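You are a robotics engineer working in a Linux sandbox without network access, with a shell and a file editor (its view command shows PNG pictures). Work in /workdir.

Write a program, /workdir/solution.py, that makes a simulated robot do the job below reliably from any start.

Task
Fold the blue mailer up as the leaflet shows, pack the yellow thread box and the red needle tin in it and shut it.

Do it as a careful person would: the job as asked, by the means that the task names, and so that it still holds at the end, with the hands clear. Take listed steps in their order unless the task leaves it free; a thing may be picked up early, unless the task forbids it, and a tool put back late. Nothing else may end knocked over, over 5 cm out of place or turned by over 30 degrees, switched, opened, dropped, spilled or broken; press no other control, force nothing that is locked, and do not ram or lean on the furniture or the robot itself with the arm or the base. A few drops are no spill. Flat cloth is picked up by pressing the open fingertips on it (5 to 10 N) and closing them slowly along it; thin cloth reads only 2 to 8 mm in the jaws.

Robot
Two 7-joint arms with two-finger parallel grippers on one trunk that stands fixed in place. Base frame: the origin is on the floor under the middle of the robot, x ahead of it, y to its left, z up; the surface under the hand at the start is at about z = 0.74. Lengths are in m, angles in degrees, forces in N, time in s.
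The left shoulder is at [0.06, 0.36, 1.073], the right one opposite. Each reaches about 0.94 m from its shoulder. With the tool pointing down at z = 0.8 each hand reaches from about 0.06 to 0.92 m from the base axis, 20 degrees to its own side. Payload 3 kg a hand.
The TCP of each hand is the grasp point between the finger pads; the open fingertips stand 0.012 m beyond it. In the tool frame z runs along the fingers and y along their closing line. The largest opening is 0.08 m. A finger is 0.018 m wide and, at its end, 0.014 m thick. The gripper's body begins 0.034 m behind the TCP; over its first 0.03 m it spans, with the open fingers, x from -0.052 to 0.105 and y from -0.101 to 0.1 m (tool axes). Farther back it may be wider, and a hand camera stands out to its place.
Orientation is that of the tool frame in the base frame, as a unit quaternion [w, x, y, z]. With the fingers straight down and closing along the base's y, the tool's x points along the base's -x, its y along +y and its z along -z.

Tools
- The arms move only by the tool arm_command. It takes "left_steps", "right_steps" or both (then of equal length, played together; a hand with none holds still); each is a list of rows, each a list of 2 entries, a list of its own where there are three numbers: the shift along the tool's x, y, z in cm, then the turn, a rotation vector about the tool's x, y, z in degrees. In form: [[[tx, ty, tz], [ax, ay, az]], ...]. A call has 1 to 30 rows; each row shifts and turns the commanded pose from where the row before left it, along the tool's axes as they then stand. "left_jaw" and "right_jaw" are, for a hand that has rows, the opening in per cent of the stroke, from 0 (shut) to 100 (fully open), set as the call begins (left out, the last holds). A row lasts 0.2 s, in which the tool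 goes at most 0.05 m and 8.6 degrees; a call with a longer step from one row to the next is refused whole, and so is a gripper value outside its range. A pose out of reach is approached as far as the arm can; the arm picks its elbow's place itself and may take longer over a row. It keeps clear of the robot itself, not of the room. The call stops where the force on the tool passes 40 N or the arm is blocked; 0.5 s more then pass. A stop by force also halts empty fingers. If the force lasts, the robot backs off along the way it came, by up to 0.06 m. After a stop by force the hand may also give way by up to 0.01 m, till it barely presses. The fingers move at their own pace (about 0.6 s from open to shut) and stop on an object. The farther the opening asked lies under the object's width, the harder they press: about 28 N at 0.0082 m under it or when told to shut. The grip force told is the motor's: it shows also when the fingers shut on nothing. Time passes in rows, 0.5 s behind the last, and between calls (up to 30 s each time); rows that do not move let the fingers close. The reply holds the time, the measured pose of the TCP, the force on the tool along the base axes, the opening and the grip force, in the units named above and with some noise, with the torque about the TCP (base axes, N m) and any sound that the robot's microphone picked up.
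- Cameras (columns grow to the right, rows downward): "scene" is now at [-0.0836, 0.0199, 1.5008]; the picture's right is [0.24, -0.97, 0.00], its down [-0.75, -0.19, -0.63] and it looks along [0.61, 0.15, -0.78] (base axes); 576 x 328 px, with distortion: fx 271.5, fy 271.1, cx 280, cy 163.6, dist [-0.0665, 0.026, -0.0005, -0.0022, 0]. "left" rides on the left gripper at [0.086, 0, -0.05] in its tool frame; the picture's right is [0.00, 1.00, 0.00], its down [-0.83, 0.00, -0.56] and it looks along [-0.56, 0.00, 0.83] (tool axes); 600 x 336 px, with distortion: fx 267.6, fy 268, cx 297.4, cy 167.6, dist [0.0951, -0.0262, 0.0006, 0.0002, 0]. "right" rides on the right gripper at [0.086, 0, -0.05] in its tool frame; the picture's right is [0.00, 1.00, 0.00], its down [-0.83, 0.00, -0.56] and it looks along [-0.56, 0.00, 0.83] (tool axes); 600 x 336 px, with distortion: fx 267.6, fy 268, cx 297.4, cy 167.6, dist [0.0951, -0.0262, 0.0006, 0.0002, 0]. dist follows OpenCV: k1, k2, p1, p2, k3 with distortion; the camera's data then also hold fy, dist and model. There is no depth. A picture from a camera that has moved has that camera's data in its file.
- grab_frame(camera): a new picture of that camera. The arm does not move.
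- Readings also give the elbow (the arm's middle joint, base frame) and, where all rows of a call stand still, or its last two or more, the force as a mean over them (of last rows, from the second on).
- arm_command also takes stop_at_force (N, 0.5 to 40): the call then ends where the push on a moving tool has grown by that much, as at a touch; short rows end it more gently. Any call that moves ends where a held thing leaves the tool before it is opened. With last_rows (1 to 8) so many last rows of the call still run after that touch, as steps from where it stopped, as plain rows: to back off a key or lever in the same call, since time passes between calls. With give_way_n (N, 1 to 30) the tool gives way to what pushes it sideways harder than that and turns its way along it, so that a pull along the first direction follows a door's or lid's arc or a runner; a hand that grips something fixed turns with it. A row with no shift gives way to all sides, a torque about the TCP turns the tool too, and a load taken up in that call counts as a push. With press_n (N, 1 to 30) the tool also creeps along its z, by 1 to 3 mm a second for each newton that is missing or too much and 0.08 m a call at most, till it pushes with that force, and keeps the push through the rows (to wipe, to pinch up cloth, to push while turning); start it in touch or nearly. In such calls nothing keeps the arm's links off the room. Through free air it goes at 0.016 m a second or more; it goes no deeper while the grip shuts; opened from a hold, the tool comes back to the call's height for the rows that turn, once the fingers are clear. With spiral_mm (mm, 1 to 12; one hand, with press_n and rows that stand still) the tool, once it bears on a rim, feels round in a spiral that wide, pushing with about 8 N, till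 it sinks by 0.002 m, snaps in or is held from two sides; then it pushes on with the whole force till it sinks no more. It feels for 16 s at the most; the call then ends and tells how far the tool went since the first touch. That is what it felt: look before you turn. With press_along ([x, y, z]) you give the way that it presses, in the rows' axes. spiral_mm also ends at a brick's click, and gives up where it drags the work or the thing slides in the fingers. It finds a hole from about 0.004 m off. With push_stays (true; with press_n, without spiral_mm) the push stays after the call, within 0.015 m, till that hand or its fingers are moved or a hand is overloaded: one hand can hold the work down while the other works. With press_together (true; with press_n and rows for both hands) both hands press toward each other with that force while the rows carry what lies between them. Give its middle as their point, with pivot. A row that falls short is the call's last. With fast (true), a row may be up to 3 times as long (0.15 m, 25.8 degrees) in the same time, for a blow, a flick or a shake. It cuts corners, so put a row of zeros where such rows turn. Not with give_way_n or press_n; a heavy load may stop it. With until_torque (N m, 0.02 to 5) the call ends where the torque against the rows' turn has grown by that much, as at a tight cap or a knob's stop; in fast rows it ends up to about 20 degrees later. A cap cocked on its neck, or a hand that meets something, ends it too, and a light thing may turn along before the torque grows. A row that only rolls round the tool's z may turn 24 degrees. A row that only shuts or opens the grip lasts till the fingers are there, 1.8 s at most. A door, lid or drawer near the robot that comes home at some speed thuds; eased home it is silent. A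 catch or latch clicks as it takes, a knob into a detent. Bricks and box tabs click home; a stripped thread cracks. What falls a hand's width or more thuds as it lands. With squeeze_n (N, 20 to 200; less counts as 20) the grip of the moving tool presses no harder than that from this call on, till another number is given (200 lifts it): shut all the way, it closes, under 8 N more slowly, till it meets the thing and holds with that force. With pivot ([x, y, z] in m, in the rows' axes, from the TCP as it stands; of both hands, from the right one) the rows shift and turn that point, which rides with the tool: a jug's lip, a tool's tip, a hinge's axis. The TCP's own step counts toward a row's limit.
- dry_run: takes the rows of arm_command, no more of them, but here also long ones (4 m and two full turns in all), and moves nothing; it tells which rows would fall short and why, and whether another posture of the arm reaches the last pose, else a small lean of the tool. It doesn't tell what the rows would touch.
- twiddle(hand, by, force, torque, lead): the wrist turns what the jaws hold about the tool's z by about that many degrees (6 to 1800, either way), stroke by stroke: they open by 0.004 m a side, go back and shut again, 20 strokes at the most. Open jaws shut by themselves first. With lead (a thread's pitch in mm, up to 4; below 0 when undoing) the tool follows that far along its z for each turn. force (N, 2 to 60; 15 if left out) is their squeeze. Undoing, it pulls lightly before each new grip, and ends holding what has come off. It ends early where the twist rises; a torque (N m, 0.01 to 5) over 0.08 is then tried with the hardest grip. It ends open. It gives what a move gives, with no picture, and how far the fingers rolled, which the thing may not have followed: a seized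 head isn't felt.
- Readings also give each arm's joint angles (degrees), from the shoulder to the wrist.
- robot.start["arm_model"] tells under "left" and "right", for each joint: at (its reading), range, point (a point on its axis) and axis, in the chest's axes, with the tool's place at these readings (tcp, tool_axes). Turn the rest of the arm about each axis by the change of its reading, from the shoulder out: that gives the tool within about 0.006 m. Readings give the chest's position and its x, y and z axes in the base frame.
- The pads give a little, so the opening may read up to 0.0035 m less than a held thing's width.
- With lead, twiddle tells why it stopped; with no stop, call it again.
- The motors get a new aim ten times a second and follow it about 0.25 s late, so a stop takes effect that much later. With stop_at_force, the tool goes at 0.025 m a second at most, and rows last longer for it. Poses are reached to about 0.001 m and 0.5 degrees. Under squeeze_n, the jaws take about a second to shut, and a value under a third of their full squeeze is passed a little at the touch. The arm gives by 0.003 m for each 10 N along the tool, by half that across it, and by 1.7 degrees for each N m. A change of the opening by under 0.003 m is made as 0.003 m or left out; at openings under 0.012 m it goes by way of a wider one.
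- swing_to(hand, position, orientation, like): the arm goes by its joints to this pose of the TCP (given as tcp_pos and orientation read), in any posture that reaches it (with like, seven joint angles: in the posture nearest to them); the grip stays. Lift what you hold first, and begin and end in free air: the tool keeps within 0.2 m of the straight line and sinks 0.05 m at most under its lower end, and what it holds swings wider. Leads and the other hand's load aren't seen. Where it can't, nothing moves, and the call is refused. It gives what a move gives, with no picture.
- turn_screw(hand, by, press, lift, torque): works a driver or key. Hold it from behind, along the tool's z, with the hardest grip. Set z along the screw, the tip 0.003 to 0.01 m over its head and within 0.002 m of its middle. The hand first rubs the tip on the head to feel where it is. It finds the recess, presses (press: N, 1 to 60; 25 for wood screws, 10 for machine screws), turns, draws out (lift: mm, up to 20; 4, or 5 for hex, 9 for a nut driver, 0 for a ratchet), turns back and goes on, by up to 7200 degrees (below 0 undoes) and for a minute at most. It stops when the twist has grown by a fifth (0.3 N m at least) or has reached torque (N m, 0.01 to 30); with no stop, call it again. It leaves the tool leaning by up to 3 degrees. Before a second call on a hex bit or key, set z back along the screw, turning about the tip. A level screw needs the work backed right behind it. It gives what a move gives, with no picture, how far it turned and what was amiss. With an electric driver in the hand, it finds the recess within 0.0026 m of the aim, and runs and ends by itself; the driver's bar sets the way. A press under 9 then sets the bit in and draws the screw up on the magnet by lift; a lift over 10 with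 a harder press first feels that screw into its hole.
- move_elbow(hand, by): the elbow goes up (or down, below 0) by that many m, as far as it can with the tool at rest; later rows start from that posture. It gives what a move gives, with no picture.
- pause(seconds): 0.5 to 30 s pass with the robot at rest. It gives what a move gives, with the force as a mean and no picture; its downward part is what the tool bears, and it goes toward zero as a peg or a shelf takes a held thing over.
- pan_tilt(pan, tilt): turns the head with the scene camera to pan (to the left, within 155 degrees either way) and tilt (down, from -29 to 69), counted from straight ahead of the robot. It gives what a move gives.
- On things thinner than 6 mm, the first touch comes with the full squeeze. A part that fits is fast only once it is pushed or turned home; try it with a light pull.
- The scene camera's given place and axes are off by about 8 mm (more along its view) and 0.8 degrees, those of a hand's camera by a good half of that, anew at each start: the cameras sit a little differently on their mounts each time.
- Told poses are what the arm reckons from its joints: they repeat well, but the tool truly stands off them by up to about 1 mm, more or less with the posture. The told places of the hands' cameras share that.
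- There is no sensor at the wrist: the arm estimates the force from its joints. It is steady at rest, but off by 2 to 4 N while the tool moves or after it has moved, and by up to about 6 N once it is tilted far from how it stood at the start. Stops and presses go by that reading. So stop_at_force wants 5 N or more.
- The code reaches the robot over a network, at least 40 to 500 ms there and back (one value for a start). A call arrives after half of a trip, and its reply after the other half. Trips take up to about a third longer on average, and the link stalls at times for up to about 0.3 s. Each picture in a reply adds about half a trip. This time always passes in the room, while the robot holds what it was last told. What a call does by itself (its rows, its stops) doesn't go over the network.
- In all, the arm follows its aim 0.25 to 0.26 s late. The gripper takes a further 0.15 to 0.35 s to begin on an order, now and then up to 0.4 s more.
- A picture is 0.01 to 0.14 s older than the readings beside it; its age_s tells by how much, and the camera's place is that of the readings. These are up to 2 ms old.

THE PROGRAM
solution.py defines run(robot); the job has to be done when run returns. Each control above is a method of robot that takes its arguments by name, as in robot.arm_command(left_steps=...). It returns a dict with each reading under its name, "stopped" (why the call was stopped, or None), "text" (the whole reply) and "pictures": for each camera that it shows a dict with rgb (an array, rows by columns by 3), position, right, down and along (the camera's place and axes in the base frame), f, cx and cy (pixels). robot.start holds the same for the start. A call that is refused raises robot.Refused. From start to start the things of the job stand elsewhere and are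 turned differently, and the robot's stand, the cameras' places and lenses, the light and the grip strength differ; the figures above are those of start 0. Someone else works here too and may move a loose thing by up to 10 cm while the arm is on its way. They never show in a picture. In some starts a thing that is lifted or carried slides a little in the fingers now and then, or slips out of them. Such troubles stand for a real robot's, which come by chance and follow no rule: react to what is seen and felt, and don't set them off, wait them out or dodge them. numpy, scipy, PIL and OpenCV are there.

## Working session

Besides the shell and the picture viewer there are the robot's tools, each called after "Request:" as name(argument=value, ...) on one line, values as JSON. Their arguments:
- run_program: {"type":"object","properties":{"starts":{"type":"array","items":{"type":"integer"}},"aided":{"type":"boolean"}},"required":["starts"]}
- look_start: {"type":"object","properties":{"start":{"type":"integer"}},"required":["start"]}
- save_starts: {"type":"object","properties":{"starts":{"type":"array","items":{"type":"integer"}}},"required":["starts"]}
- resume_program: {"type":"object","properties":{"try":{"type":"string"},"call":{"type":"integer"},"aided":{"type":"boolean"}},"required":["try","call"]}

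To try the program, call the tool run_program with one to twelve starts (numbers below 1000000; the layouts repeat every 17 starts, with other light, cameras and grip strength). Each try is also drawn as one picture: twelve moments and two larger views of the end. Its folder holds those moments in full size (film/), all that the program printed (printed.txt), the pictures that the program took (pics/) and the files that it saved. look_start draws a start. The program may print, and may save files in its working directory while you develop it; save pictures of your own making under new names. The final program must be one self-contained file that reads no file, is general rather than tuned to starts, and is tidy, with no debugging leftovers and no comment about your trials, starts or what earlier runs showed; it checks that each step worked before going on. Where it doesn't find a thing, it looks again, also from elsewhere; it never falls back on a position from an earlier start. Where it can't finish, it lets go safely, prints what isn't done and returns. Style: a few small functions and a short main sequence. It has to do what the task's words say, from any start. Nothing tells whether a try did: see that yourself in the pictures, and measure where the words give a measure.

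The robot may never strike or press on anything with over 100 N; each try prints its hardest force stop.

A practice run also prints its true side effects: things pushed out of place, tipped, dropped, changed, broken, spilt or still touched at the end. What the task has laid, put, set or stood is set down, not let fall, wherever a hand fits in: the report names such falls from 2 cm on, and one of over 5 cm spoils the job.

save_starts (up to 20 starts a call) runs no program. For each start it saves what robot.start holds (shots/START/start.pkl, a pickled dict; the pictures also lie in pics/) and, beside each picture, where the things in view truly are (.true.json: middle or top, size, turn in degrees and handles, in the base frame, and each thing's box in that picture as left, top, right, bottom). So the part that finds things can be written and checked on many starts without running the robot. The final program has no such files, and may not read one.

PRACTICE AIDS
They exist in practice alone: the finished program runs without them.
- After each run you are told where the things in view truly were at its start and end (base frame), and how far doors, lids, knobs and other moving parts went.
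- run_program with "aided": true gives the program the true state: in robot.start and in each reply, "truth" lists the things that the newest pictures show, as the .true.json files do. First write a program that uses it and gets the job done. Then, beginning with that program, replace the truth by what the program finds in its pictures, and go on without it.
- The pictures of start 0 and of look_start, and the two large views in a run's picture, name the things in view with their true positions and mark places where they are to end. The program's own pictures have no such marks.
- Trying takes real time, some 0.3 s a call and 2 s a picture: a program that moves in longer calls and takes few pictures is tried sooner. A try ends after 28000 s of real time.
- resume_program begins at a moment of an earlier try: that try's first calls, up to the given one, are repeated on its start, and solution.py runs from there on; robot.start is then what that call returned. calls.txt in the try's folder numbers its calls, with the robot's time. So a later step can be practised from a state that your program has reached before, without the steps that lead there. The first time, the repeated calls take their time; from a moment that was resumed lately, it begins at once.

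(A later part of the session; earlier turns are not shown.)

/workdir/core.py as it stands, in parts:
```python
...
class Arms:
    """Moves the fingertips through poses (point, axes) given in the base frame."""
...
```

```bash
cd /workdir && cat core.py
```

```text
"""Folds the blue mailer, packs the thread box and the needle tin in it and shuts it.

Lengths are in mm and angles in degrees. The mailer's own frame has its origin under the middle of
the base, u toward the front wall, v across and z up; its two sides are called 1 and -1 by the sign of v.
"""
import re
from collections import namedtuple

import cv2
import numpy as np
from scipy.ndimage import map_coordinates
from scipy.optimize import least_squares
from scipy.spatial.transform import Rotation

HANDS = ("left", "right")
CAMERAS = ("scene", "left", "right")
TABLE = 740.0
FINGERTIP = 12.0                                 # how far the fingertips stand beyond the TCP
THICK, HALF = 13.5, 9.0                          # a fingertip's thickness and half its width
CAMERA_FROM = {"left": -85.0, "right": 60.0}     # the wrist turns its camera from this azimuth on
CARD = 3.0                                       # the card's thickness
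WALL, SIDE, RIM, LID = 61.5, 95.0, 64.6, 119.4   # u and v of the walls, their height, the lid's length

Item = namedtuple("Item", "name length width height hue v")
ITEMS = (Item("thread box", 100, 46, 20, hue=1, v=42), Item("needle tin", 90, 52, 18, hue=-1, v=-37))


class Trouble(Exception):
    """A step did not go as planned."""


def expect(condition, complaint):
    if not condition:
        raise Trouble(complaint)


# ---------------------------------------------------------------- geometry

def cos(degrees):
    return np.cos(np.radians(degrees))


def sin(degrees):
    return np.sin(np.radians(degrees))


def sweep(start, end, step=5.0):
    return np.linspace(start, end, int(abs(end - start) / step) + 2)


def turn(axis, degrees):
    return Rotation.from_rotvec(np.radians(degrees) * np.array(axis, float)).as_matrix()


def tool(camera, lean=0.0, toward=None):
    """Fingers down, the camera at one azimuth, the wrist leaning toward it or toward another."""
    toward = camera if toward is None else toward
    return turn((-sin(toward), cos(toward), 0), lean) @ turn((0, 0, 1), camera) @ np.diag([1.0, -1.0, -1.0])


def lean_and_roll(hand, axes):
    """Splits an orientation into a lean vector and a camera azimuth within the wrist's range."""
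    axis = np.cross((0, 0, -1), axes[:, 2])
    lean = axis * np.degrees(np.arctan2(np.linalg.norm(axis), -axes[2, 2])) / max(np.linalg.norm(axis), 1e-9)
    x = turn(lean, -1) @ axes[:, 0]
    roll = (np.degrees(np.arctan2(x[1], x[0])) - CAMERA_FROM[hand]) % 360 + CAMERA_FROM[hand]
    return np.array([lean[0], lean[1], roll])


class Frame:
    """A place on the table with a heading."""

    def __init__(self, x, y, yaw=0.0):
        self.x, self.y, self.yaw = x, y, yaw
        self.origin, self.axes = np.array([x, y, TABLE]), turn((0, 0, 1), yaw)

    def world(self, points):
        return np.asarray(points, float) @ self.axes.T + self.origin

    def local(self, points):
        return (np.asarray(points, float) - self.origin) @ self.axes

    def pose(self, tip, axes):
        return self.world(tip), self.axes @ axes

    def shifted(self, u, v=0.0):
        return Frame(*self.world((u, v, 0))[:2], self.yaw)

    def tipped(self, u, degrees):
        """The same frame with its front raised about the line across the table at u."""
        frame = Frame(self.x, self.y, self.yaw)
        frame.axes = self.axes @ turn((0, -1, 0), degrees)
        frame.origin = self.world((u, 0, 0)) - u * frame.axes[:, 0]
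        return frame

    def distance(self, other):
        """How far the farther of two points beside the middle lies from where the other frame has it."""
        points = [(0, 80, 0), (0, -80, 0)]
        return np.linalg.norm(self.world(points) - other.world(points), axis=1).max()


# ---------------------------------------------------------------- the mailer's die-cut shape

def both_halves(half):
    return half + [(u, -v) for u, v in half[::-1]]


def panels():
    """name: (parent, a point on the crease, the way out from it, outline), parents first."""
    notch = [(123.5 - 10.5 * sin(a), 10.5 * cos(a)) for a in (0, 30, 60)]
    corner = [(-280.5 - 20 * sin(a), 62 + 20 * cos(a)) for a in (0, 30, 60, 90)]
    shape = {
        "base": (None, (0, 0), (1, 0), both_halves([(-61.5, 98), (61.5, 98)])),
        "front": ("base", (61.5, 0), (1, 0), both_halves([(61.5, 95), (123.5, 95)] + notch)),
        "back": ("base", (-61.5, 0), (-1, 0), both_halves([(-61.5, 95), (-124.6, 95)])),
        "lid": ("back", (-124.6, 0), (-1, 0), both_halves([(-124.6, 87), (-244, 87)])),
        "tuck": ("lid", (-244, 0), (-1, 0), both_halves([(-244, 82)] + corner)),
    }
    ear = [(64, 95), (64.5, 148), (67, 151.5), (106, 151.5), (119, 127), (121.5, 95)]
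    wing = [(-126, 87), (-127.5, 92), (-134, 105.5), (-142, 116), (-157, 127.5), (-178, 140), (-218.5, 140), (-237, 87)]
    sides = {
        "front ear": ("front", 95, ear),
        "back ear": ("back", 95, [(-u - 0.5, v) for u, v in ear]),
        "wing": ("lid", 87, wing),
        "outer": ("base", 98.2, [(-62.5, 98.2), (-62.5, 161.3), (62.5, 161.3), (62.5, 98.2)]),
        "top": ("outer", 161.3, [(-58.5, 161.3), (-58.5, 168), (58.5, 168), (58.5, 161.3)]),
        "inner": ("top", 168, [(-58.3, 168), (-55.5, 229), (55.5, 229), (58.3, 168)]),
    }
    for name, (parent, crease, outline) in sides.items():
        for side in (1, -1):
            shape[name, side] = ((parent, side) if parent in sides else parent, (0, side * crease), (0, side),
                                 [(u, side * v) for u, v in outline])
    return shape


def border(outline, step=5.0):
    corners = np.array(outline, float)
    return np.vstack([np.linspace(a, b, int(np.linalg.norm(b - a) / step) + 1, endpoint=False)
                      for a, b in zip(corners, np.roll(corners, -1, 0))])


PANELS = panels()
BORDERS = {name: border(panel[3]) for name, panel in PANELS.items()}


def placed_panels(folds):
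    """name: (axes, offset) that take a panel from the flat blank to where these folds put it."""
    placed = {None: (np.eye(3), np.zeros(3))}
    for name, (parent, point, out, _) in PANELS.items():
        crease, fold = np.array([*point, CARD / 2]), turn((out[1], -out[0], 0), folds.get(name, 0.0))
        axes, offset = placed[parent]
        placed[name] = axes @ fold, offset + axes @ (crease - fold @ crease)
    return placed


def in_place(points, folds):
    placed = placed_panels(folds)
    return np.vstack([part @ placed[name][0].T + placed[name][1] for name, part in points.items()])


# ---------------------------------------------------------------- moving

class Arms:
    """Moves the fingertips through poses (point, axes) given in the base frame."""

    def __init__(self, robot):
        self.robot, self.state, self.heard = robot, robot.start, ""
        self.aim = {hand: self.measured(hand) for hand in HANDS}

    def measured(self, hand):
        w, x, y, z = self.state[hand + "_orientation"]
        axes = Rotation.from_quat([x, y, z, w]).as_matrix()
        return 1000 * np.array(self.state[hand + "_tcp_pos"]) + FINGERTIP * axes[:, 2], axes

    def sync(self, *hands):
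        self.aim.update({hand: self.measured(hand) for hand in hands})

    def gap(self, hand):
        return 1000 * self.state[hand + "_finger_gap"]

    def holds(self, item):
        return abs(self.gap("left") - item.width + 1) < 3 and self.state["left_finger_force"] > 8

    def height(self, hand):
        return self.aim[hand][0][2] - TABLE

    def shifted(self, hand, by):
        return self.aim[hand][0] + by, self.aim[hand][1]

    def at_height(self, hand, height):
        return self.shifted(hand, (0, 0, height - self.height(hand)))

    def poses(self, hand, way, step):
        """Cuts a way into poses that lie at most a step apart."""
        corners = [np.r_[tip, lean_and_roll(hand, axes)] for tip, axes in [self.aim[hand], *way]]
        for a, b in zip(corners, corners[1:]):
            count = max(np.linalg.norm((b - a)[:3]) / step, np.linalg.norm((b - a)[3:]) / min(7.5, step))
            for q in np.linspace(a, b, int(count) + 2)[1:]:
                yield q[:3], turn((q[3], q[4], 0), 1) @ tool(q[5])

    def row(self, hand, pose):
        (tip, axes), (new_tip, new_axes) = self.aim[hand], pose
        self.aim[hand] = pose
        shift = new_tip - FINGERTIP * new_axes[:, 2] - tip + FINGERTIP * axes[:, 2]
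        return [(shift @ axes / 10).tolist(), np.degrees(Rotation.from_matrix(axes.T @ new_axes).as_rotvec()).tolist()]

    def go(self, hand, way, step=45.0, gap=None, loose=False, holding=False, **options):
        """Follows a way at a step per row. False if it ended at a touch that was asked for."""
        if gap is not None:
            options[hand + "_jaw"] = min(gap / 0.8, 100)
        poses = list(self.poses(hand, way, step))
        while poses:
            self.state = self.robot.arm_command(**{hand + "_steps": [self.row(hand, pose) for pose in poses[:30]]}, **options)
            self.heard += self.state.get("heard") or ""
            stopped, done = self.state["stopped"], 30
            short = np.linalg.norm(self.measured(hand)[0] - self.aim[hand][0]) > 14 and not loose
            if stopped or short:
                self.sync(*HANDS)
            if stopped and "left the tool" in stopped and not holding:
                done = max(1, int(re.search(r"row (\d+)", stopped)[1]) - 1)
            elif stopped and "stop_at_force" in options and "blocked" not in stopped:
                return False
            else:
                expect(not stopped and not short, stopped or f"the {hand} hand fell short")
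            poses = poses[done:]
        return True

    def grip(self, hand, gap, **options):
        self.go(hand, [self.aim[hand]] * 6, gap=gap, **options)
        return self.gap(hand)

    def fly(self, hand, way, **options):
        """A way through free air. If the arm falls a little short, the next move starts from where it really is."""
        self.go(hand, way, **options)
        if max(np.linalg.norm(now - aim) / limit for now, aim, limit in zip(self.measured(hand), self.aim[hand], (4, 0.04))) > 1:
            self.sync(hand)

    def travel(self, hand, pose, height, gap=None):
        """Straight up to a height, across, and down to the pose."""
        over = np.r_[pose[0][:2], max(height + TABLE, pose[0][2])], pose[1]
        self.fly(hand, [self.at_height(hand, max(height, self.height(hand))), over, pose], gap=gap)

    def feel(self, hand, pose, force=6, step=1.5):
        """Creeps toward a pose until something is touched; tells whether it was."""
        return not self.go(hand, [pose], step=step, stop_at_force=force)

    def press(self, hand, way, force, **options):
        self.go(hand, way, loose=True, press_n=force, press_along=(way[0][1].T @ (0, 0, -1)).tolist(), **options)

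    def lift_off(self, hand, by, **options):
        self.sync(hand)
        self.go(hand, [self.shifted(hand, by)], loose=True, **options)
        self.sync(hand)

    def elbow_up(self, hand):
        self.state = self.robot.move_elbow(hand=hand, by=0.2)

    def left_elbow_out(self, angle):
        """Swings the left elbow outward, with the hand in its place, till the upper arm has rolled this far."""
        for _ in range(4):
            joints = np.array(self.state["left_joint angles"])
            if joints[2] < angle - 2:
                like = joints + 2.2 * (angle - joints[2]) * np.array([-1, 0, 1, 0, 0, 0, 0])
                self.state = self.robot.swing_to(hand="left", position=self.state["left_tcp_pos"],
                                                 orientation=self.state["left_orientation"], like=like.tolist())
                self.sync("left")
```

```bash
cd /workdir && sed -n 305,480p job.py
```

```text
def raise_flap(job, side):
    """The left hand tips the box so that the right one can get under the side flap and push it upright."""
    arms, box = job.arms, job.box

    def tip_up(start, end):
        arms.go("left", [on_front(box.tipped(-WALL, a), side) for a in sweep(start, end, 3)], step=20, holding=True)

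    def at(a):
        w, z = on_face(np.interp(a, (17, 60), (110, 88)), a)
        return fork(box, side, 80, w + 8, z - 7.6)

    arms.go("right", [fork(box, side, 80, 150, z, 45) for z in (40, 10)], gap=80, step=30)
    tip_up(0, 17)
    arms.go("right", [fork(box, side, 80, 125, 10, 45), fork(box, side, 80, 115, 25, 55)], step=10)
    tip_up(17, 0)
    arms.go("right", [at(a) for a in sweep(17, 60)], step=10)
    arms.go("right", [at(a) for a in sweep(60, 95)] + [at(95)] * 8, step=8)
    arms.go("right", [at(60), fork(box, side, 80, 140, 50)], step=20)
    job.folds["outer", side] = 46


def curl_flap(job, side):
    """One finger curls the side flap over the ears; the other ends outside the wall."""
    way = [on_side(job.box, side, w + 46.5, z, 20) for w, z in
           ((125, 113), (125, 65), (85, 77), (50, 95), (15, 105), (-10, 107), (-35, 102), (-50, 91), (-58, 76))]
    job.arms.go("right", [fork(job.box, side, 38, 170, 110, 30), way[0]], gap=66, step=30)
    job.arms.elbow_up("right")
    job.arms.go("right", way[1:2], step=30)
    job.arms.go("right", way[2:], step=10)


def prop_lid(job):
    """The left hand leaves the front wall and pushes the back wall upright by the lid's wing."""
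    box, axes = job.box, tool(90, 15, 50)

    def at(back, up=-22):
        return box.pose((-WALL + 38 - 167 * cos(back), 108, 167 * sin(back) + up), axes)

    job.arms.grip("left", 40)
    job.arms.go("left", [on_front(box, -1, 60), box.pose((30, 130, 210), axes), at(64, 45), at(64)], gap=80)
    job.arms.go("left", [at(back) for back in sweep(64, 93)], step=14)


def pinch_wall(job, side):
    """Closes the right hand on the rolled wall; a small lift lets the inner wall slip down into place."""
    arms, box = job.arms, job.box
    arms.go("right", [on_side(box, side, -8, 33)], step=4, gap=46)
    arms.go("right", [on_side(box, side, -3, 26.5)], step=3, gap=28)
    arms.go("right", [on_side(box, side, 0, 26.5)] * 7 + [on_side(box, side, 0, 40)], step=2, gap=0, loose=True)
    arms.go("right", [on_side(box, side, 0, 26.5)], step=3)
    expect(6 < arms.gap("right") < 19, "the side wall did not roll in")
    job.folds.update({(name, side): 90 for name in ("front ear", "back ear", "outer", "top", "inner")}, front=89, back=89)


def roll_wall(job, side):
    """Folds in one side's ears and rolls its wall over them; the right hand ends holding that wall."""
    arms = job.arms
    if job.fold(("inner", side)) > 80:
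        return
    hold_front(job, side)
    arms.travel("right", fork(job.box, side, 130, 100 if job.fold(("outer", side)) < 20 else 170, 50), 150, gap=80)
    if job.fold(("outer", side)) < 20:
        fold_ear(job, side, 1)
        fold_ear(job, side, -1)
        raise_flap(job, side)
        job.look(("outer", side))
        expect(job.fold(("outer", side)) > 25, "the side flap did not come up")
    curl_flap(job, side)
    if job.fold("back") < 82:
        prop_lid(job)
    arms.go("right", [on_side(job.box, side, w, z) for w, z in ((-11.5, 62), (-9.5, 50), (-7.5, 42))], step=6)
    arms.grip("left", max(40, arms.gap("left")))
    arms.go("left", [arms.shifted("left", (0, 30, 70)), job.left_away()])
    pinch_wall(job, side)


def click_home(job, side):
    """Pinches the rolled wall and presses its rim with the palm till the tabs click into their slots."""
    arms = job.arms

    def at(z, tilt=0.0):
        return over_rim(job.box, side, z, tilt)

    arms.heard = ""
    for _ in range(3):
        arms.grip("right", 13)
        arms.sync("right")
        arms.go("right", [at(27)], step=5)
        arms.feel("right", at(15), step=1.0)
        rim = arms.height("right")
        arms.grip("right", 0)
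        arms.go("right", [at(rim - 3, 4), at(rim - 3, 8)], step=2)
        arms.go("right", [at(rim - 4, 8)] * 3 + [at(rim + 2, 6), at(rim + 2), at(rim - 8)], gap=15, step=2)
        arms.feel("right", at(rim - 17), force=9)
        arms.go("right", [at(30)], step=4)
        if "click" in arms.heard:
            return
    raise Trouble("the tabs did not click home")


def working_place(job, packing=True):
    """Where the box stands, its front toward the robot, to be packed or to have its second wall rolled."""
    x, y = (250, 0) if packing else (265, -60)
    return Frame(max(job.leaflet.x + x, 630), min(y, job.tray.y - 250), 180)


def lock_wall(job, side):
    """Clicks a rolled wall home, the first one after a half turn of the box, and slides the box on for the next step."""
    arms = job.arms
    if arms.gap("right") > 19:
        job.approach("right", lambda box: on_side(box, side, -8, 90), 150, 66)
        job.lower("right", on_side(job.box, side, -7.5, 42))
        pinch_wall(job, side)
    if abs(job.box.yaw - 180) > 20:
        job.box = Frame(job.box.x, job.box.y, job.box.yaw - 360 * (job.box.yaw > 90))
        job.carry(lambda box: on_side(box, side), job.beside_leaflet(240, -400, job.box.yaw), job.beside_leaflet(280, -400, -180))
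        job.box = Frame(job.box.x, job.box.y, 180)
    click_home(job, side)
    arms.go("left", [job.beside_leaflet(270, 140).pose((0, 0, 260), tool(120))])
    arms.grip("right", 0)
    job.carry(lambda box: over_rim(box, side), working_place(job, packing=side > 0))
    arms.grip("right", 50)
    arms.go("right", [arms.at_height("right", 110)])
    job.watch("right", 258, 220, 260)
    job.look()


# ---------------------------------------------------------------- packing

def on_item(job, place, z):
    """The left hand across an item. Toward the workbench beside the table it shifts and leans away from that."""
    shift, lean, _ = -place.axes[1] * np.clip((place.y - job.leaflet.y - 80) / 5, 0, 11)
    return place.pose((shift, 0, z), turn((-1, 0, 0), lean) @ tool(0, 4))


def in_box(job, place, z):
    """The left hand across an item in the box, rolled so that its body clears the nearer side wall."""
    return place.pose((0, 0, z), turn((1, 0, 0), 9 * np.sign(job.box.local(place.origin)[1])) @ tool(0, 4))


def beside_box(job, v, z):
    return job.box.pose((20, v, z), tool(0, 4))


def hover(job, item):
    """Brings the left hand over an item and looks again, till the item has stayed where it was."""
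    for _ in range(4):
        last = job.items[item]
        job.arms.travel("left", on_item(job, last, 104), 110, gap=80)
        place = spot_items(job, last, 200).get(item) or seek(job, item)
        if np.linalg.norm(place.origin - last.origin) < 15:
            return place
    raise Trouble(f"the {item.name} doesn't stay put")


def make_room(job, item):
    """If the other item leaves a finger no room, drags one of the two away by its top; tells whether it did."""
    arms, place, other = job.arms, job.items[item], ITEMS[1 - ITEMS.index(item)]
    outline = border(both_halves([(-other.length / 2, other.width / 2), (other.length / 2, other.width / 2)]))
    points = place.local(job.items[other].world(np.c_[outline, 0 * outline[:, 0]]))
    side = np.sign(points[:, 1].mean())
    room = min((side * v for u, v, _ in points if abs(u) < 25), default=np.inf) - item.width / 2
    if room > 29:
        return False
    push = side * min(42 - room, 42) * place.axes[:, 1]
    choices = [(item, -push)] + [(other, push)] * int(room > -6)
    dragged, by = min(choices, key=lambda choice: np.linalg.norm(job.items[choice[0]].origin + choice[1] - job.tray.origin))
    place = hover(job, dragged)
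    arms.fly("left", [on_item(job, place, 104)] * 3, gap=0)
    expect(arms.feel("left", on_item(job, place, 12), step=4), f"the {dragged.name} is not under the hand")
    arms.press("left", [arms.aim["left"]] * 4 + [arms.shifted("left", by)], 7, step=4)
    arms.lift_off("left", (0, 0, 40))
    job.items[dragged] = Frame(*(place.origin + by)[:2], place.yaw)
    return True
```

```bash
cd /workdir && cat eyes.py devlog.py; cat check.py; cat summ.py inbox.py
```

```text
# ---------------------------------------------------------------- seeing

class View:
    """One picture, freed of distortion. mount is the shift and turn by which its camera sits off."""

    def __init__(self, picture, mount):
        self.lens = np.array([[picture["f"], 0, picture["cx"]], [0, picture["fy"], picture["cy"]], [0, 0, 1]])
        self.rgb, whole = (cv2.undistort(image.astype(np.float32), self.lens, np.array(picture["dist"], float))
                           for image in (picture["rgb"], np.ones(picture["rgb"].shape[:2])))
        self.inside = cv2.erode(whole, np.ones((9, 9)), borderValue=0) > 0.99
        self.place, self.mount = 1000 * np.array(picture["position"]), mount
        self.axes = np.column_stack([picture[key] for key in ("right", "down", "along")])
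        red, _, blue = cv2.split(self.rgb)
        self.off_card = edge_distance(blue / 2 - red, blue - 1.9 * red > -15)

    def pixels(self, points):
        local = ((points - self.place) @ self.axes - self.mount[:3]) @ turn(self.mount[3:], 1)
        return local[..., :2] / np.maximum(local[..., 2:], 10) * np.diag(self.lens)[:2] + self.lens[:2, 2]

    def sample(self, image, points):
        """The image's values where these points of the room appear."""
        return map_coordinates(image, np.moveaxis(self.pixels(points)[..., ::-1], -1, 0), order=1, mode="nearest")

    def on_level(self, pixels, height):
        """The places at a height over the table that these pixels show."""
        rays = np.c_[pixels, np.ones(len(pixels))] @ np.linalg.inv(self.lens).T @ (self.axes @ turn(self.mount[3:], 1)).T
        eye = self.place + self.axes @ self.mount[:3]
        return eye + rays * (TABLE + height - eye[2]) / np.minimum(rays[:, 2:], -0.05)

    def log_colours(self):
        return cv2.split(np.log(cv2.GaussianBlur(self.rgb, (3, 3), 0) + 12))


def edge_distance(tone, rough):
    """Signed distance in pixels from a region's edge, taken where the tone is halfway between its two sides."""
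    rough, ring = cv2.medianBlur(rough.astype(np.uint8), 3), np.ones((3, 3))
    inner, outer = (cv2.GaussianBlur(tone * core, (0, 0), 3) / (cv2.GaussianBlur(core, (0, 0), 3) + 1e-6)
                    for core in (cv2.erode(mask, ring).astype(np.float32) for mask in (rough, 1 - rough)))
    share = np.clip((tone - outer) / np.maximum(inner - outer, 10), cv2.erode(rough, ring), cv2.dilate(rough, ring, iterations=2))
    fine = (cv2.resize(share, None, fx=3, fy=3) > 0.5).astype(np.uint8)
    outside, within = (np.clip(cv2.distanceTransform(mask, cv2.DIST_L2, 5) - 0.5, 0, 900) for mask in (1 - fine, fine))
    return cv2.resize(outside - within, tone.shape[::-1], interpolation=cv2.INTER_AREA) / 3


def silhouette(view, box, folds):
    """The points of each panel's border that the camera should see against something other than card."""
    placed, faces, world, facing = placed_panels(folds), {}, {}, {}
    mask = np.zeros(view.inside.shape, np.uint8)
    for name, points in BORDERS.items():
        axes, offset = placed[name]
        over = (box.local(view.place) - offset) @ axes[:, 2] - CARD / 2
        faces[name] = np.c_[points, np.full(len(points), CARD * (over > 0))]
        world[name] = box.world(faces[name] @ axes.T + offset)
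        facing[name] = abs(over) > 0.25 * np.linalg.norm(view.place - world[name].mean(0))
        cv2.fillPoly(mask, [np.round(16 * view.pixels(world[name])).astype(np.int32)], 1, shift=4)
    depth = cv2.distanceTransform(cv2.morphologyEx(mask, cv2.MORPH_CLOSE, np.ones((5, 5))), cv2.DIST_L2, 3)
    rim = (view.inside & (depth < 2)).astype(np.float32)
    return {name: faces[name][facing[name] & (view.sample(rim, world[name]) > 0.7)] for name in faces}


def misses(views, box, folds, outlines=None):
    """By how many pixels each point of the mailer's outline misses the card's edge in the pictures."""
    outlines = outlines or [silhouette(view, box, folds) for view in views]
    return np.concatenate([view.sample(view.off_card, box.world(in_place(points, folds)))
                           for view, points in zip(views, outlines)])


def agreement(views, box, folds):
    return np.sum(np.clip(1.5 - abs(misses(views, box, folds)) / 3, -0.4, 1))


def share_on_edge(views, box, folds):
    hits = abs(misses(views, box, folds)) < 1.5
    return hits.sum() / max(len(hits), 300)


def fit_mailer(views, box, folds, free=(), mounts=()):
    """Shifts the mailer, bends its free creases and, if asked, corrects camera mounts till its outline matches."""
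    first = np.r_[box.x, box.y, box.yaw, [folds.get(name, 0) for name in free], np.zeros(6 * len(mounts))]
    spread = np.r_[10, 10, 4, np.full(len(free), 4.0), np.tile([1, 1, 4, 0.3, 0.3, 0.3], len(mounts))]

    def unpack(values):
        for mount, correction in zip(mounts, values[3 + len(free):].reshape(-1, 6)):
            mount[:] = correction
        return Frame(*values[:3]), {**folds, **dict(zip(free, values[3:]))}

    def residuals(values, outlines, scale):
        """Misses count less and less beyond the scale, so that hidden edges don't pull."""
        miss = misses(views, *unpack(values), outlines)
        return np.r_[np.sign(miss) * np.sqrt(np.log1p((miss / scale) ** 2)), (values - first) / spread]

    values = first
    for scale in (10, 4, 1.5, 0.8) if mounts else (4, 1.5, 0.8):
        outlines = [silhouette(view, *unpack(values)) for view in views]
        values = least_squares(residuals, values, args=(outlines, scale), x_scale=spread, ftol=1e-3, max_nfev=25).x
    return unpack(values)


def read_folds(views, box, folds, creases):
    """Tries each angle that a crease can rest at; another one has to look clearly better than the expected one."""
    for name in creases:
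        trials = [folds] + [{**folds, name: angle} for angle in range(-6, 75 if name == "tuck" else 100, 6)]
        folds = max(trials, key=lambda trial: agreement(views, box, trial) + 15 * (trial is trials[0]))
    return folds


def best_place(clues, guess, reach, swing, step):
    """The best place on a grid round a guess, and its score. A clue is (view, image, points that it rates)."""
    shifts = np.mgrid[-reach:reach + 1:step, -reach:reach + 1:step, 0:1].reshape(3, -1).T
    found = []
    for yaw in guess.yaw + np.linspace(-swing, swing, 2 * int(np.ceil(swing / step)) + 1):
        frame = Frame(guess.x, guess.y, yaw)
        score = sum(view.sample(image, frame.world(points) + shifts[:, None]).mean(1) for view, image, points in clues)
        found.append((score.max(), *(frame.origin + shifts[score.argmax()])[:2], yaw))
    return Frame(*max(found)[1:]), max(found)[0]


def search_mailer(views, box, folds, reach, swing):
    """The place round a guess where the mailer's outline and its inside best match the pictures."""
    middles = in_place({name: np.c_[(points[::16] + points.mean(0)) / 2, np.ones(len(points[::16]))]
                        for name, points in BORDERS.items()}, folds)
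    clues = []
    for view in views:
        outline = in_place(silhouette(view, box, folds), folds)
        if len(outline) > 120:
            clues += [(view, -np.minimum(abs(view.off_card), 10), outline[::4]), (view, -np.clip(view.off_card, 0, 10), middles)]
    return best_place(clues, box, reach, swing, 8)[0] if clues else box


def find_leaflet(view, near):
    """Where the leaflet's stand shows grey against the table, or None."""
    _, green, blue = view.log_colours()
    tone = np.clip(abs(green - blue), 0.05, 0.2) / 0.15

    def edge(out):
        half = [(-96 - out, 210 + out, 0), (96, 210 + out, 0), (-51 + 0.5 * out, 210 + out, 265 + 0.9 * out)]
        return border(half + [(u, -v, z) for u, v, z in half[::-1]], 20)

    for margin, grid in ((14, (320, 0, 14)), (6, (21, 6, 3))):
        near, contrast = best_place([(view, tone, edge(margin)), (view, -tone, edge(-margin))], near, *grid)
    return near if contrast > 0.12 else None


def item_mask(view, item):
    """The pixels that have the item's colour."""
    red, green, blue = view.log_colours()
    hue = item.hue * (2 * green - red - blue)
    mask = ((hue - np.median(hue[view.inside]) > 0.38) & (red > blue) & view.inside).astype(np.uint8)
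    return cv2.morphologyEx(cv2.morphologyEx(mask, cv2.MORPH_CLOSE, np.ones((5, 5))), cv2.MORPH_OPEN, np.ones((3, 3)))


def find_item(view, item, near, reach, least):
    """Where the item lies flat with at least this share of its length and width in view, or None."""
    half = np.array([item.length, item.width]) / 2
    patches, _ = cv2.findContours(item_mask(view, item), cv2.RETR_EXTERNAL, cv2.CHAIN_APPROX_NONE)
    for patch in sorted(patches, key=cv2.contourArea, reverse=True):
        (x, y), sides, yaw = cv2.minAreaRect(view.on_level(patch[:, 0], CARD + item.height)[:, :2].astype(np.float32))
        place, shares = Frame(x, y, (yaw + 90 * (sides[0] < sides[1]) + 30) % 180 - 30), np.sort(sides)[::-1] / half / 2
        if np.hypot(x - near.x, y - near.y) < reach and least < shares.min() and shares.max() < 1.5:
            # The side faces widen the patch toward the camera, so its far edges are the ones to go by.
            return place.shifted(*np.clip(place.local(view.place)[:2] / half, -1, 1) * half * (1 - shares))
    return None


# ---- dev logging
import pickle, time, traceback
np.set_printoptions(precision=1,suppress=True,linewidth=220)
LOG=open('log.txt','w'); JLOG=open('joints.txt','w')
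def log(*a): print(*a,file=LOG,flush=True)
SHORT={'front wall':'F','back wall':'B','lid':'Lid','tuck flap':'Tuck','left front ear':'fe-','right front ear':'fe+','left back ear':'be-','right back ear':'be+','left outer wall':'O-','left wall top':'T-','left inner wall':'I-','right outer wall':'O+','right wall top':'T+','right inner wall':'I+','left lid wing':'W-','right lid wing':'W+'}
class Spy:
    def __init__(s,robot):
        s.r=robot; s.start=robot.start; s.Refused=robot.Refused; s.n=0; s.job=None; s.things={}; s.pics={}; s.cpu=time.process_time()
        if 'left_tcp_pos' not in s.start: s.start=robot.pause(seconds=0.5); s.n+=1
    def __getattr__(s,name):
        def call(**k):
            r=getattr(s.r,name)(**k); s.n+=1
            if name=='grab_frame':
                s.things.update({t['name']:t for t in r.get('truth',[])}); s.pics[k['camera']]=r['pictures'][k['camera']]
            elif name in ('arm_command','swing_to','move_elbow'):
                o=f'{s.n:3d} {r["time_s"]:4.0f}s'+('' if name=='arm_command' else ' '+name); fr=s.job.box or Frame(0,0)
                for h in HANDS:
                    if h+'_steps' in k or k.get('hand')==h or np.linalg.norm(r[h+'_wrist_force'])>6:
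                        w,x,y,z=r[h+'_orientation']; A=Rotation.from_quat([x,y,z,w]).as_matrix()
                        tip=fr.local(1000*np.array(r[h+'_tcp_pos'])+12*A[:,2]); f=np.array(r[h+'_wrist_force'])@fr.axes
                        o+=f" {h[0].upper()} {tip[0]:.1f},{tip[1]:.1f},{tip[2]:.1f} f{f[0]:.0f},{f[1]:.0f},{f[2]:.0f} g{r[h+'_finger_gap']*1000:.1f}"
                        if name!='arm_command': o+=f" j3 {r[h+'_joint angles'][2]:.0f}"
                    JLOG.write(f"{s.n} {h} "+' '.join(map(str,r[h+'_joint angles']))+'\n'); JLOG.flush()
                ex=[l[:150] for l in r['text'].split('\n') if l.split(':')[0] not in r and 'joints allow' not in l and l.strip() and not l.startswith('truth')]
                log(o,*ex,r.get('heard') or '',('STOP '+r['stopped'].replace('the force on the tool ','').replace('(the readings are from after the stop)','').split('; the commanded')[0][11:]) if r['stopped'] else '')
            return r
        return call
def truth_line(spy,box):
    T=spy.things; m=T.get('blue mailer'); o=''
    if m and box: o=f"true {box.local(np.array(m['centre'])*1000)} dyaw {(m['yaw']-90-box.yaw+180)%360-180:.1f} "
    ang={SHORT[k[12:]]:t['now'] for k,t in T.items() if 'now' in t and k[12:] in SHORT}
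    return o+' '.join(f'{k}={ang[k]:.0f}' for k in SHORT.values() if k in ang and abs(ang[k])>1.5)
def nice(name): return name if isinstance(name,str) else name[0]+'%+d'%name[1]
_look=Job.look; _share=share_on_edge; SH=[0]
def share_on_edge(*a): SH[0]=_share(*a); return SH[0]
def look(job,*creases,**k):
    spy=job.robot; spy.things={}; before=(job.box.x,job.box.y,job.box.yaw),dict(job.folds); t=time.process_time(); moved=None
    try:
        moved=_look(job,*creases,**k); return moved
    finally:
        pickle.dump(dict(pics=spy.pics,things=spy.things,before=before,creases=creases,k=k,mounts=job.mounts),open(f'v{spy.n:03d}_look.pkl','wb'))
        log(f'{spy.n:3d} LOOK ({job.box.x:.0f},{job.box.y:.0f},{job.box.yaw:.0f}) moved {moved and round(moved,1)} share {SH[0]:.2f} cpu {time.process_time()-t:.1f}',*(f'{nice(c)}={job.fold(c):.0f}' for c in creases),'|',truth_line(spy,job.box))
Job.look=look
_find_item=find_item; SPY=[None]
def find_item(view,item,near,*a,**k):
    p=_find_item(view,item,near,*a,**k); spy=SPY[0]; t=spy.things.get('yellow thread box' if item.hue>0 else 'red needle tin')
    pickle.dump(dict(pics={'left':spy.pics['left']},things=spy.things,mounts=spy.job.mounts),open(f'v{spy.n:03d}_item.pkl','wb'))
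    log(f'{spy.n:3d} ITEM',item.name,p and f'({p.x:.0f},{p.y:.0f},{p.yaw:.0f})',t and p and f"true {p.local(1000*np.array(t['centre']))} dyaw {(t['yaw']-p.yaw+45)%90-45:.0f}")
    return p
def traced(fn):
    def g(job,*a,**k):
        log('==',fn.__name__,*(getattr(x,'name',x) for x in a if not isinstance(x,Frame)))
        try: r=fn(job,*a,**k)
        except (Trouble,job.robot.Refused) as e: log('TROUBLE',str(e)[:160]); raise
        except Exception: log(traceback.format_exc()); raise
        if r is not None and not isinstance(r,Frame): log('  ->',r)
        if fn.__name__=='survey':
            L=job.robot.things.get('mailer leaflet'); log(f'box ({job.box.x:.0f},{job.box.y:.0f},{job.box.yaw:.0f})',truth_line(job.robot,job.box),f'leaflet ({job.leaflet.x:.0f},{job.leaflet.y:.0f})',L and L['centre'],f'share {SH[0]:.2f}')
        return r
    g.__name__=fn.__name__; return g
for _n in 'bring_near take_front_wall hold_front fold_ear raise_flap curl_flap prop_lid pinch_wall click_home pick_up make_room set_down put_right put_back hold_offset hold_rim seek move_box back_up start_over let_go'.split():
    globals()[_n]=traced(globals()[_n])
STEPS=[(n,traced(s),*a) for n,s,*a in STEPS]
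_init=Job.__init__
def init(job,robot): _init(job,robot); robot.job=job
Job.__init__=init
_run=run
def run(robot):
    SPY[0]=Spy(robot); _run(SPY[0])
"""Kinematic dry check of solution.py with vision stubbed."""
import sys,os,fake,types,numpy as np,model as M
from multiprocessing import Pool
def load():
    m=types.ModuleType('sol'); exec(compile(open('solution.py').read(),'solution.py','exec'),m.__dict__); return m
class F2(fake.Fake):
    def selfmove(s,h,j,d):
        F=M.frames(h,j); G=np.array(F[:7]); Jm=(np.c_[np.cross(G[:,:3,2],F[-1][:3,3]-G[:,:3,3]),G[:,:3,2]]*M.sgn(h)[:,None]).T
        n=np.linalg.svd(Jm)[2][-1]; n*=np.sign(n[2]-n[0]); j=j+d*n; j[2]/=.96; return M.ik(h,j,*s.cmd[h])[0]
    def move_elbow(s,hand,by):
        j=s.j[hand]; z=lambda j:M.frames(hand,j)[3][2,3]
        for _ in range(60):
            k=max((s.selfmove(hand,j,d) for d in (3,-3)),key=z)
            if z(k)<=z(j): break
            j=k
        s.j[hand]=j; return s.reply()
    def swing_to(s,hand,position,orientation,like):
        j=s.j[hand]; goal=j[2]+(like[2]-j[2])*.38
        for _ in range(80):
            if j[2]>goal: break
            j=s.selfmove(hand,j,2)
        s.j[hand]=j; return s.reply()
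    def reply(s):
        r=super().reply(); r['heard']='click'
        for h in ('left','right'): r[h+'_finger_force']=0
        return r
def one(n):
    m=load(); f=F2(n); T=f.T; ml=T['blue mailer']
    m.expect=lambda c,t: None
    def survey(job):
        job.box=box=m.Frame(1000*ml['centre'][0],1000*ml['centre'][1],(ml['yaw']-90+70)%360-70); job.leaflet=m.Frame(1000*f.L[0][0],1000*f.L[0][1])
        for left,right in (((90,230,300),(190,110,270)),((70,170,270),(280,170,270))):
            job.watch('right',*right,box.shifted(-60)); job.watch('left',*left,box.shifted(-60))
    def look(job,*a,**k):
        job.box=m.Frame(job.box.x,job.box.y,(job.box.yaw+60)%360-60); return 0
    def find_item(view,item,near,reach,least=0):
        t=T.get('yellow thread box' if item.hue>0 else 'red needle tin')
        if not t: return m.Frame(1000*f.L[0][0]+245,1000*f.L[0][1]+50,0)
        yaw=t['yaw']+(0 if t['size'][0]>t['size'][1] else 90)
        return m.Frame(1000*t['centre'][0],1000*t['centre'][1],(yaw+30)%180-30)
    m.Job.look=look; m.Job.views=lambda job,*c:[None]; m.find_item=find_item; m.hold_offset=lambda job,item:0
    m.STEPS[0]=('find',survey)
    for name in 'hold_x bring_near take_front_wall hold_front fold_ear raise_flap curl_flap prop_lid pinch_wall click_home pick_up is_packed hold_rim leave_rim back_up'.split():
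        def wrap(fn,name=name):
            def g(job,*a):
                old=f.stage; f.stage=old.split('/')[0]+'/'+name; r=fn(job,*a); f.stage=old; return r
            return g
        if hasattr(m,name): setattr(m,name,wrap(getattr(m,name)))
    job=m.Job(f)
    if 'box' in sys.argv:
        ac=f.arm_command; last=[None]
        def cmd(**k):
            key=(job.box,str(job.folds))
            if job.box and key!=last[0]: last[0]=key; f.set_box(job.box,job.folds)
            return ac(**k)
        f.arm_command=cmd
    for _,step,*args in m.STEPS:
        f.stage=step.__name__+''.join(str(a if isinstance(a,int) else a.hue) for a in args)
        step(job,*args)
    if 'recover' in sys.argv: f.stage='start_over'; m.start_over(job)
    if 'where' in sys.argv:
        for k,w in f.where.items():
            if f.res[k[0]][k[1]+'box']<5: print(k,round(f.res[k[0]][k[1]+'box']),'box',w[0],'tool',w[1],'tip',w[2])
    return n,f.res,f.t
if __name__=='__main__':
    S=[int(a) for a in sys.argv[1:] if a.isdigit()] or [0,4,5,7,10,12,13]
    with Pool(2) as p: R=p.map(one,S)
    fake.summary({n:r for n,r,t in R},'all' in sys.argv); print('time',R[0][2])
import glob,sys,re
for d in sorted(glob.glob(f'runs/{sys.argv[1]}_start*')):
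    L=open(d+'/log.txt').read().split('\n'); o=[]; step=''
    for l in L:
        if l.startswith('=='): step=l[3:]
        if 'TROUBLE' in l or 'limit' in l or 'left the tool' in l or 'blocked' in l or 'thud' in l or 'Traceback' in l: o.append(f'   [{step}] {l[:170]}')
        m=re.search(r'moved (\S+) share (\S+).*true \[ *(\S+) +(\S+).*dyaw (\S+)',l)
        if m and (m[1]=='None' or float(m[1])>20 or float(m[2])<0.48 or max(abs(float(m[3])),abs(float(m[4])))>4.5 or abs(float(m[5]))>2): o.append(f'   [{step}] {l[:130]}')
        for f in re.findall(r' f(-?\d+),(-?\d+),(-?\d+)',l):
            if sum(int(x)**2 for x in f)>30**2: o.append(f'   [{step}] {l[:130]}')
    print(d[5:],len(L)); 
    for x in o[:14]: print(x)
import pickle,glob,sys,numpy as np
exec(open('core.py').read())
for d in sorted(glob.glob('runs/'+sys.argv[1]+'_start*')):
    fs=sorted(glob.glob(d+'/v*_look.pkl'))
    Y=[];R=[]
    for f in fs[-22:]:
        P=pickle.load(open(f,'rb')); T=P['things']
        if 'blue mailer' not in T: continue
        m=T['blue mailer']; fr=Frame(m['centre'][0]*1000,m['centre'][1]*1000,m['yaw']-90)
        for n,L in (('yellow thread box',Y),('red needle tin',R)):
            if n in T:
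                p=fr.local(1000*np.array(T[n]['centre']))
                if abs(p[1])<90 and p[2]<20: L.append(f'{p[0]:.0f}')
    print(d[5:],'Y',' '.join(Y),'| R',' '.join(R))
```

```bash
cd /workdir && cat core.py eyes.py job.py > solution.py && python - <<'E'
s=open('check.py').read()
s=s.replace("m.hold_offset=lambda job,item:0","m.hold_offset=lambda job,item,hang:0; m.Arms.holds=lambda a,item:True; m.make_room=lambda job,item:False")
s=s.replace("pick_up is_packed","pick_up lies_inside set_down")
open('check.py','w').write(s)
E
timeout 550 python check.py 0 4 7 10 12 13 2>&1 | tail -40
```

```text
survey       Lj4=36(s10,n1)[262,-257,281]
raise_walls/take_front_wall hands=9(s10,n3)[183,-349,56] [335,-439,43]
raise_walls  Rj4=35(s12,n1)[411,-444,44]
overfold_front hands=14(s0,n1)[229,-175,12] [265,-330,57]
roll_wall1/curl_flap Rleaf=19(s4,n2)[222,-236,87]
time 575.1999999999997
```

```bash
cd /workdir && cat core.py eyes.py job.py devlog.py > solution.py && python -c "import ast;ast.parse(open('solution.py').read())"
```

```text
(no output)
```

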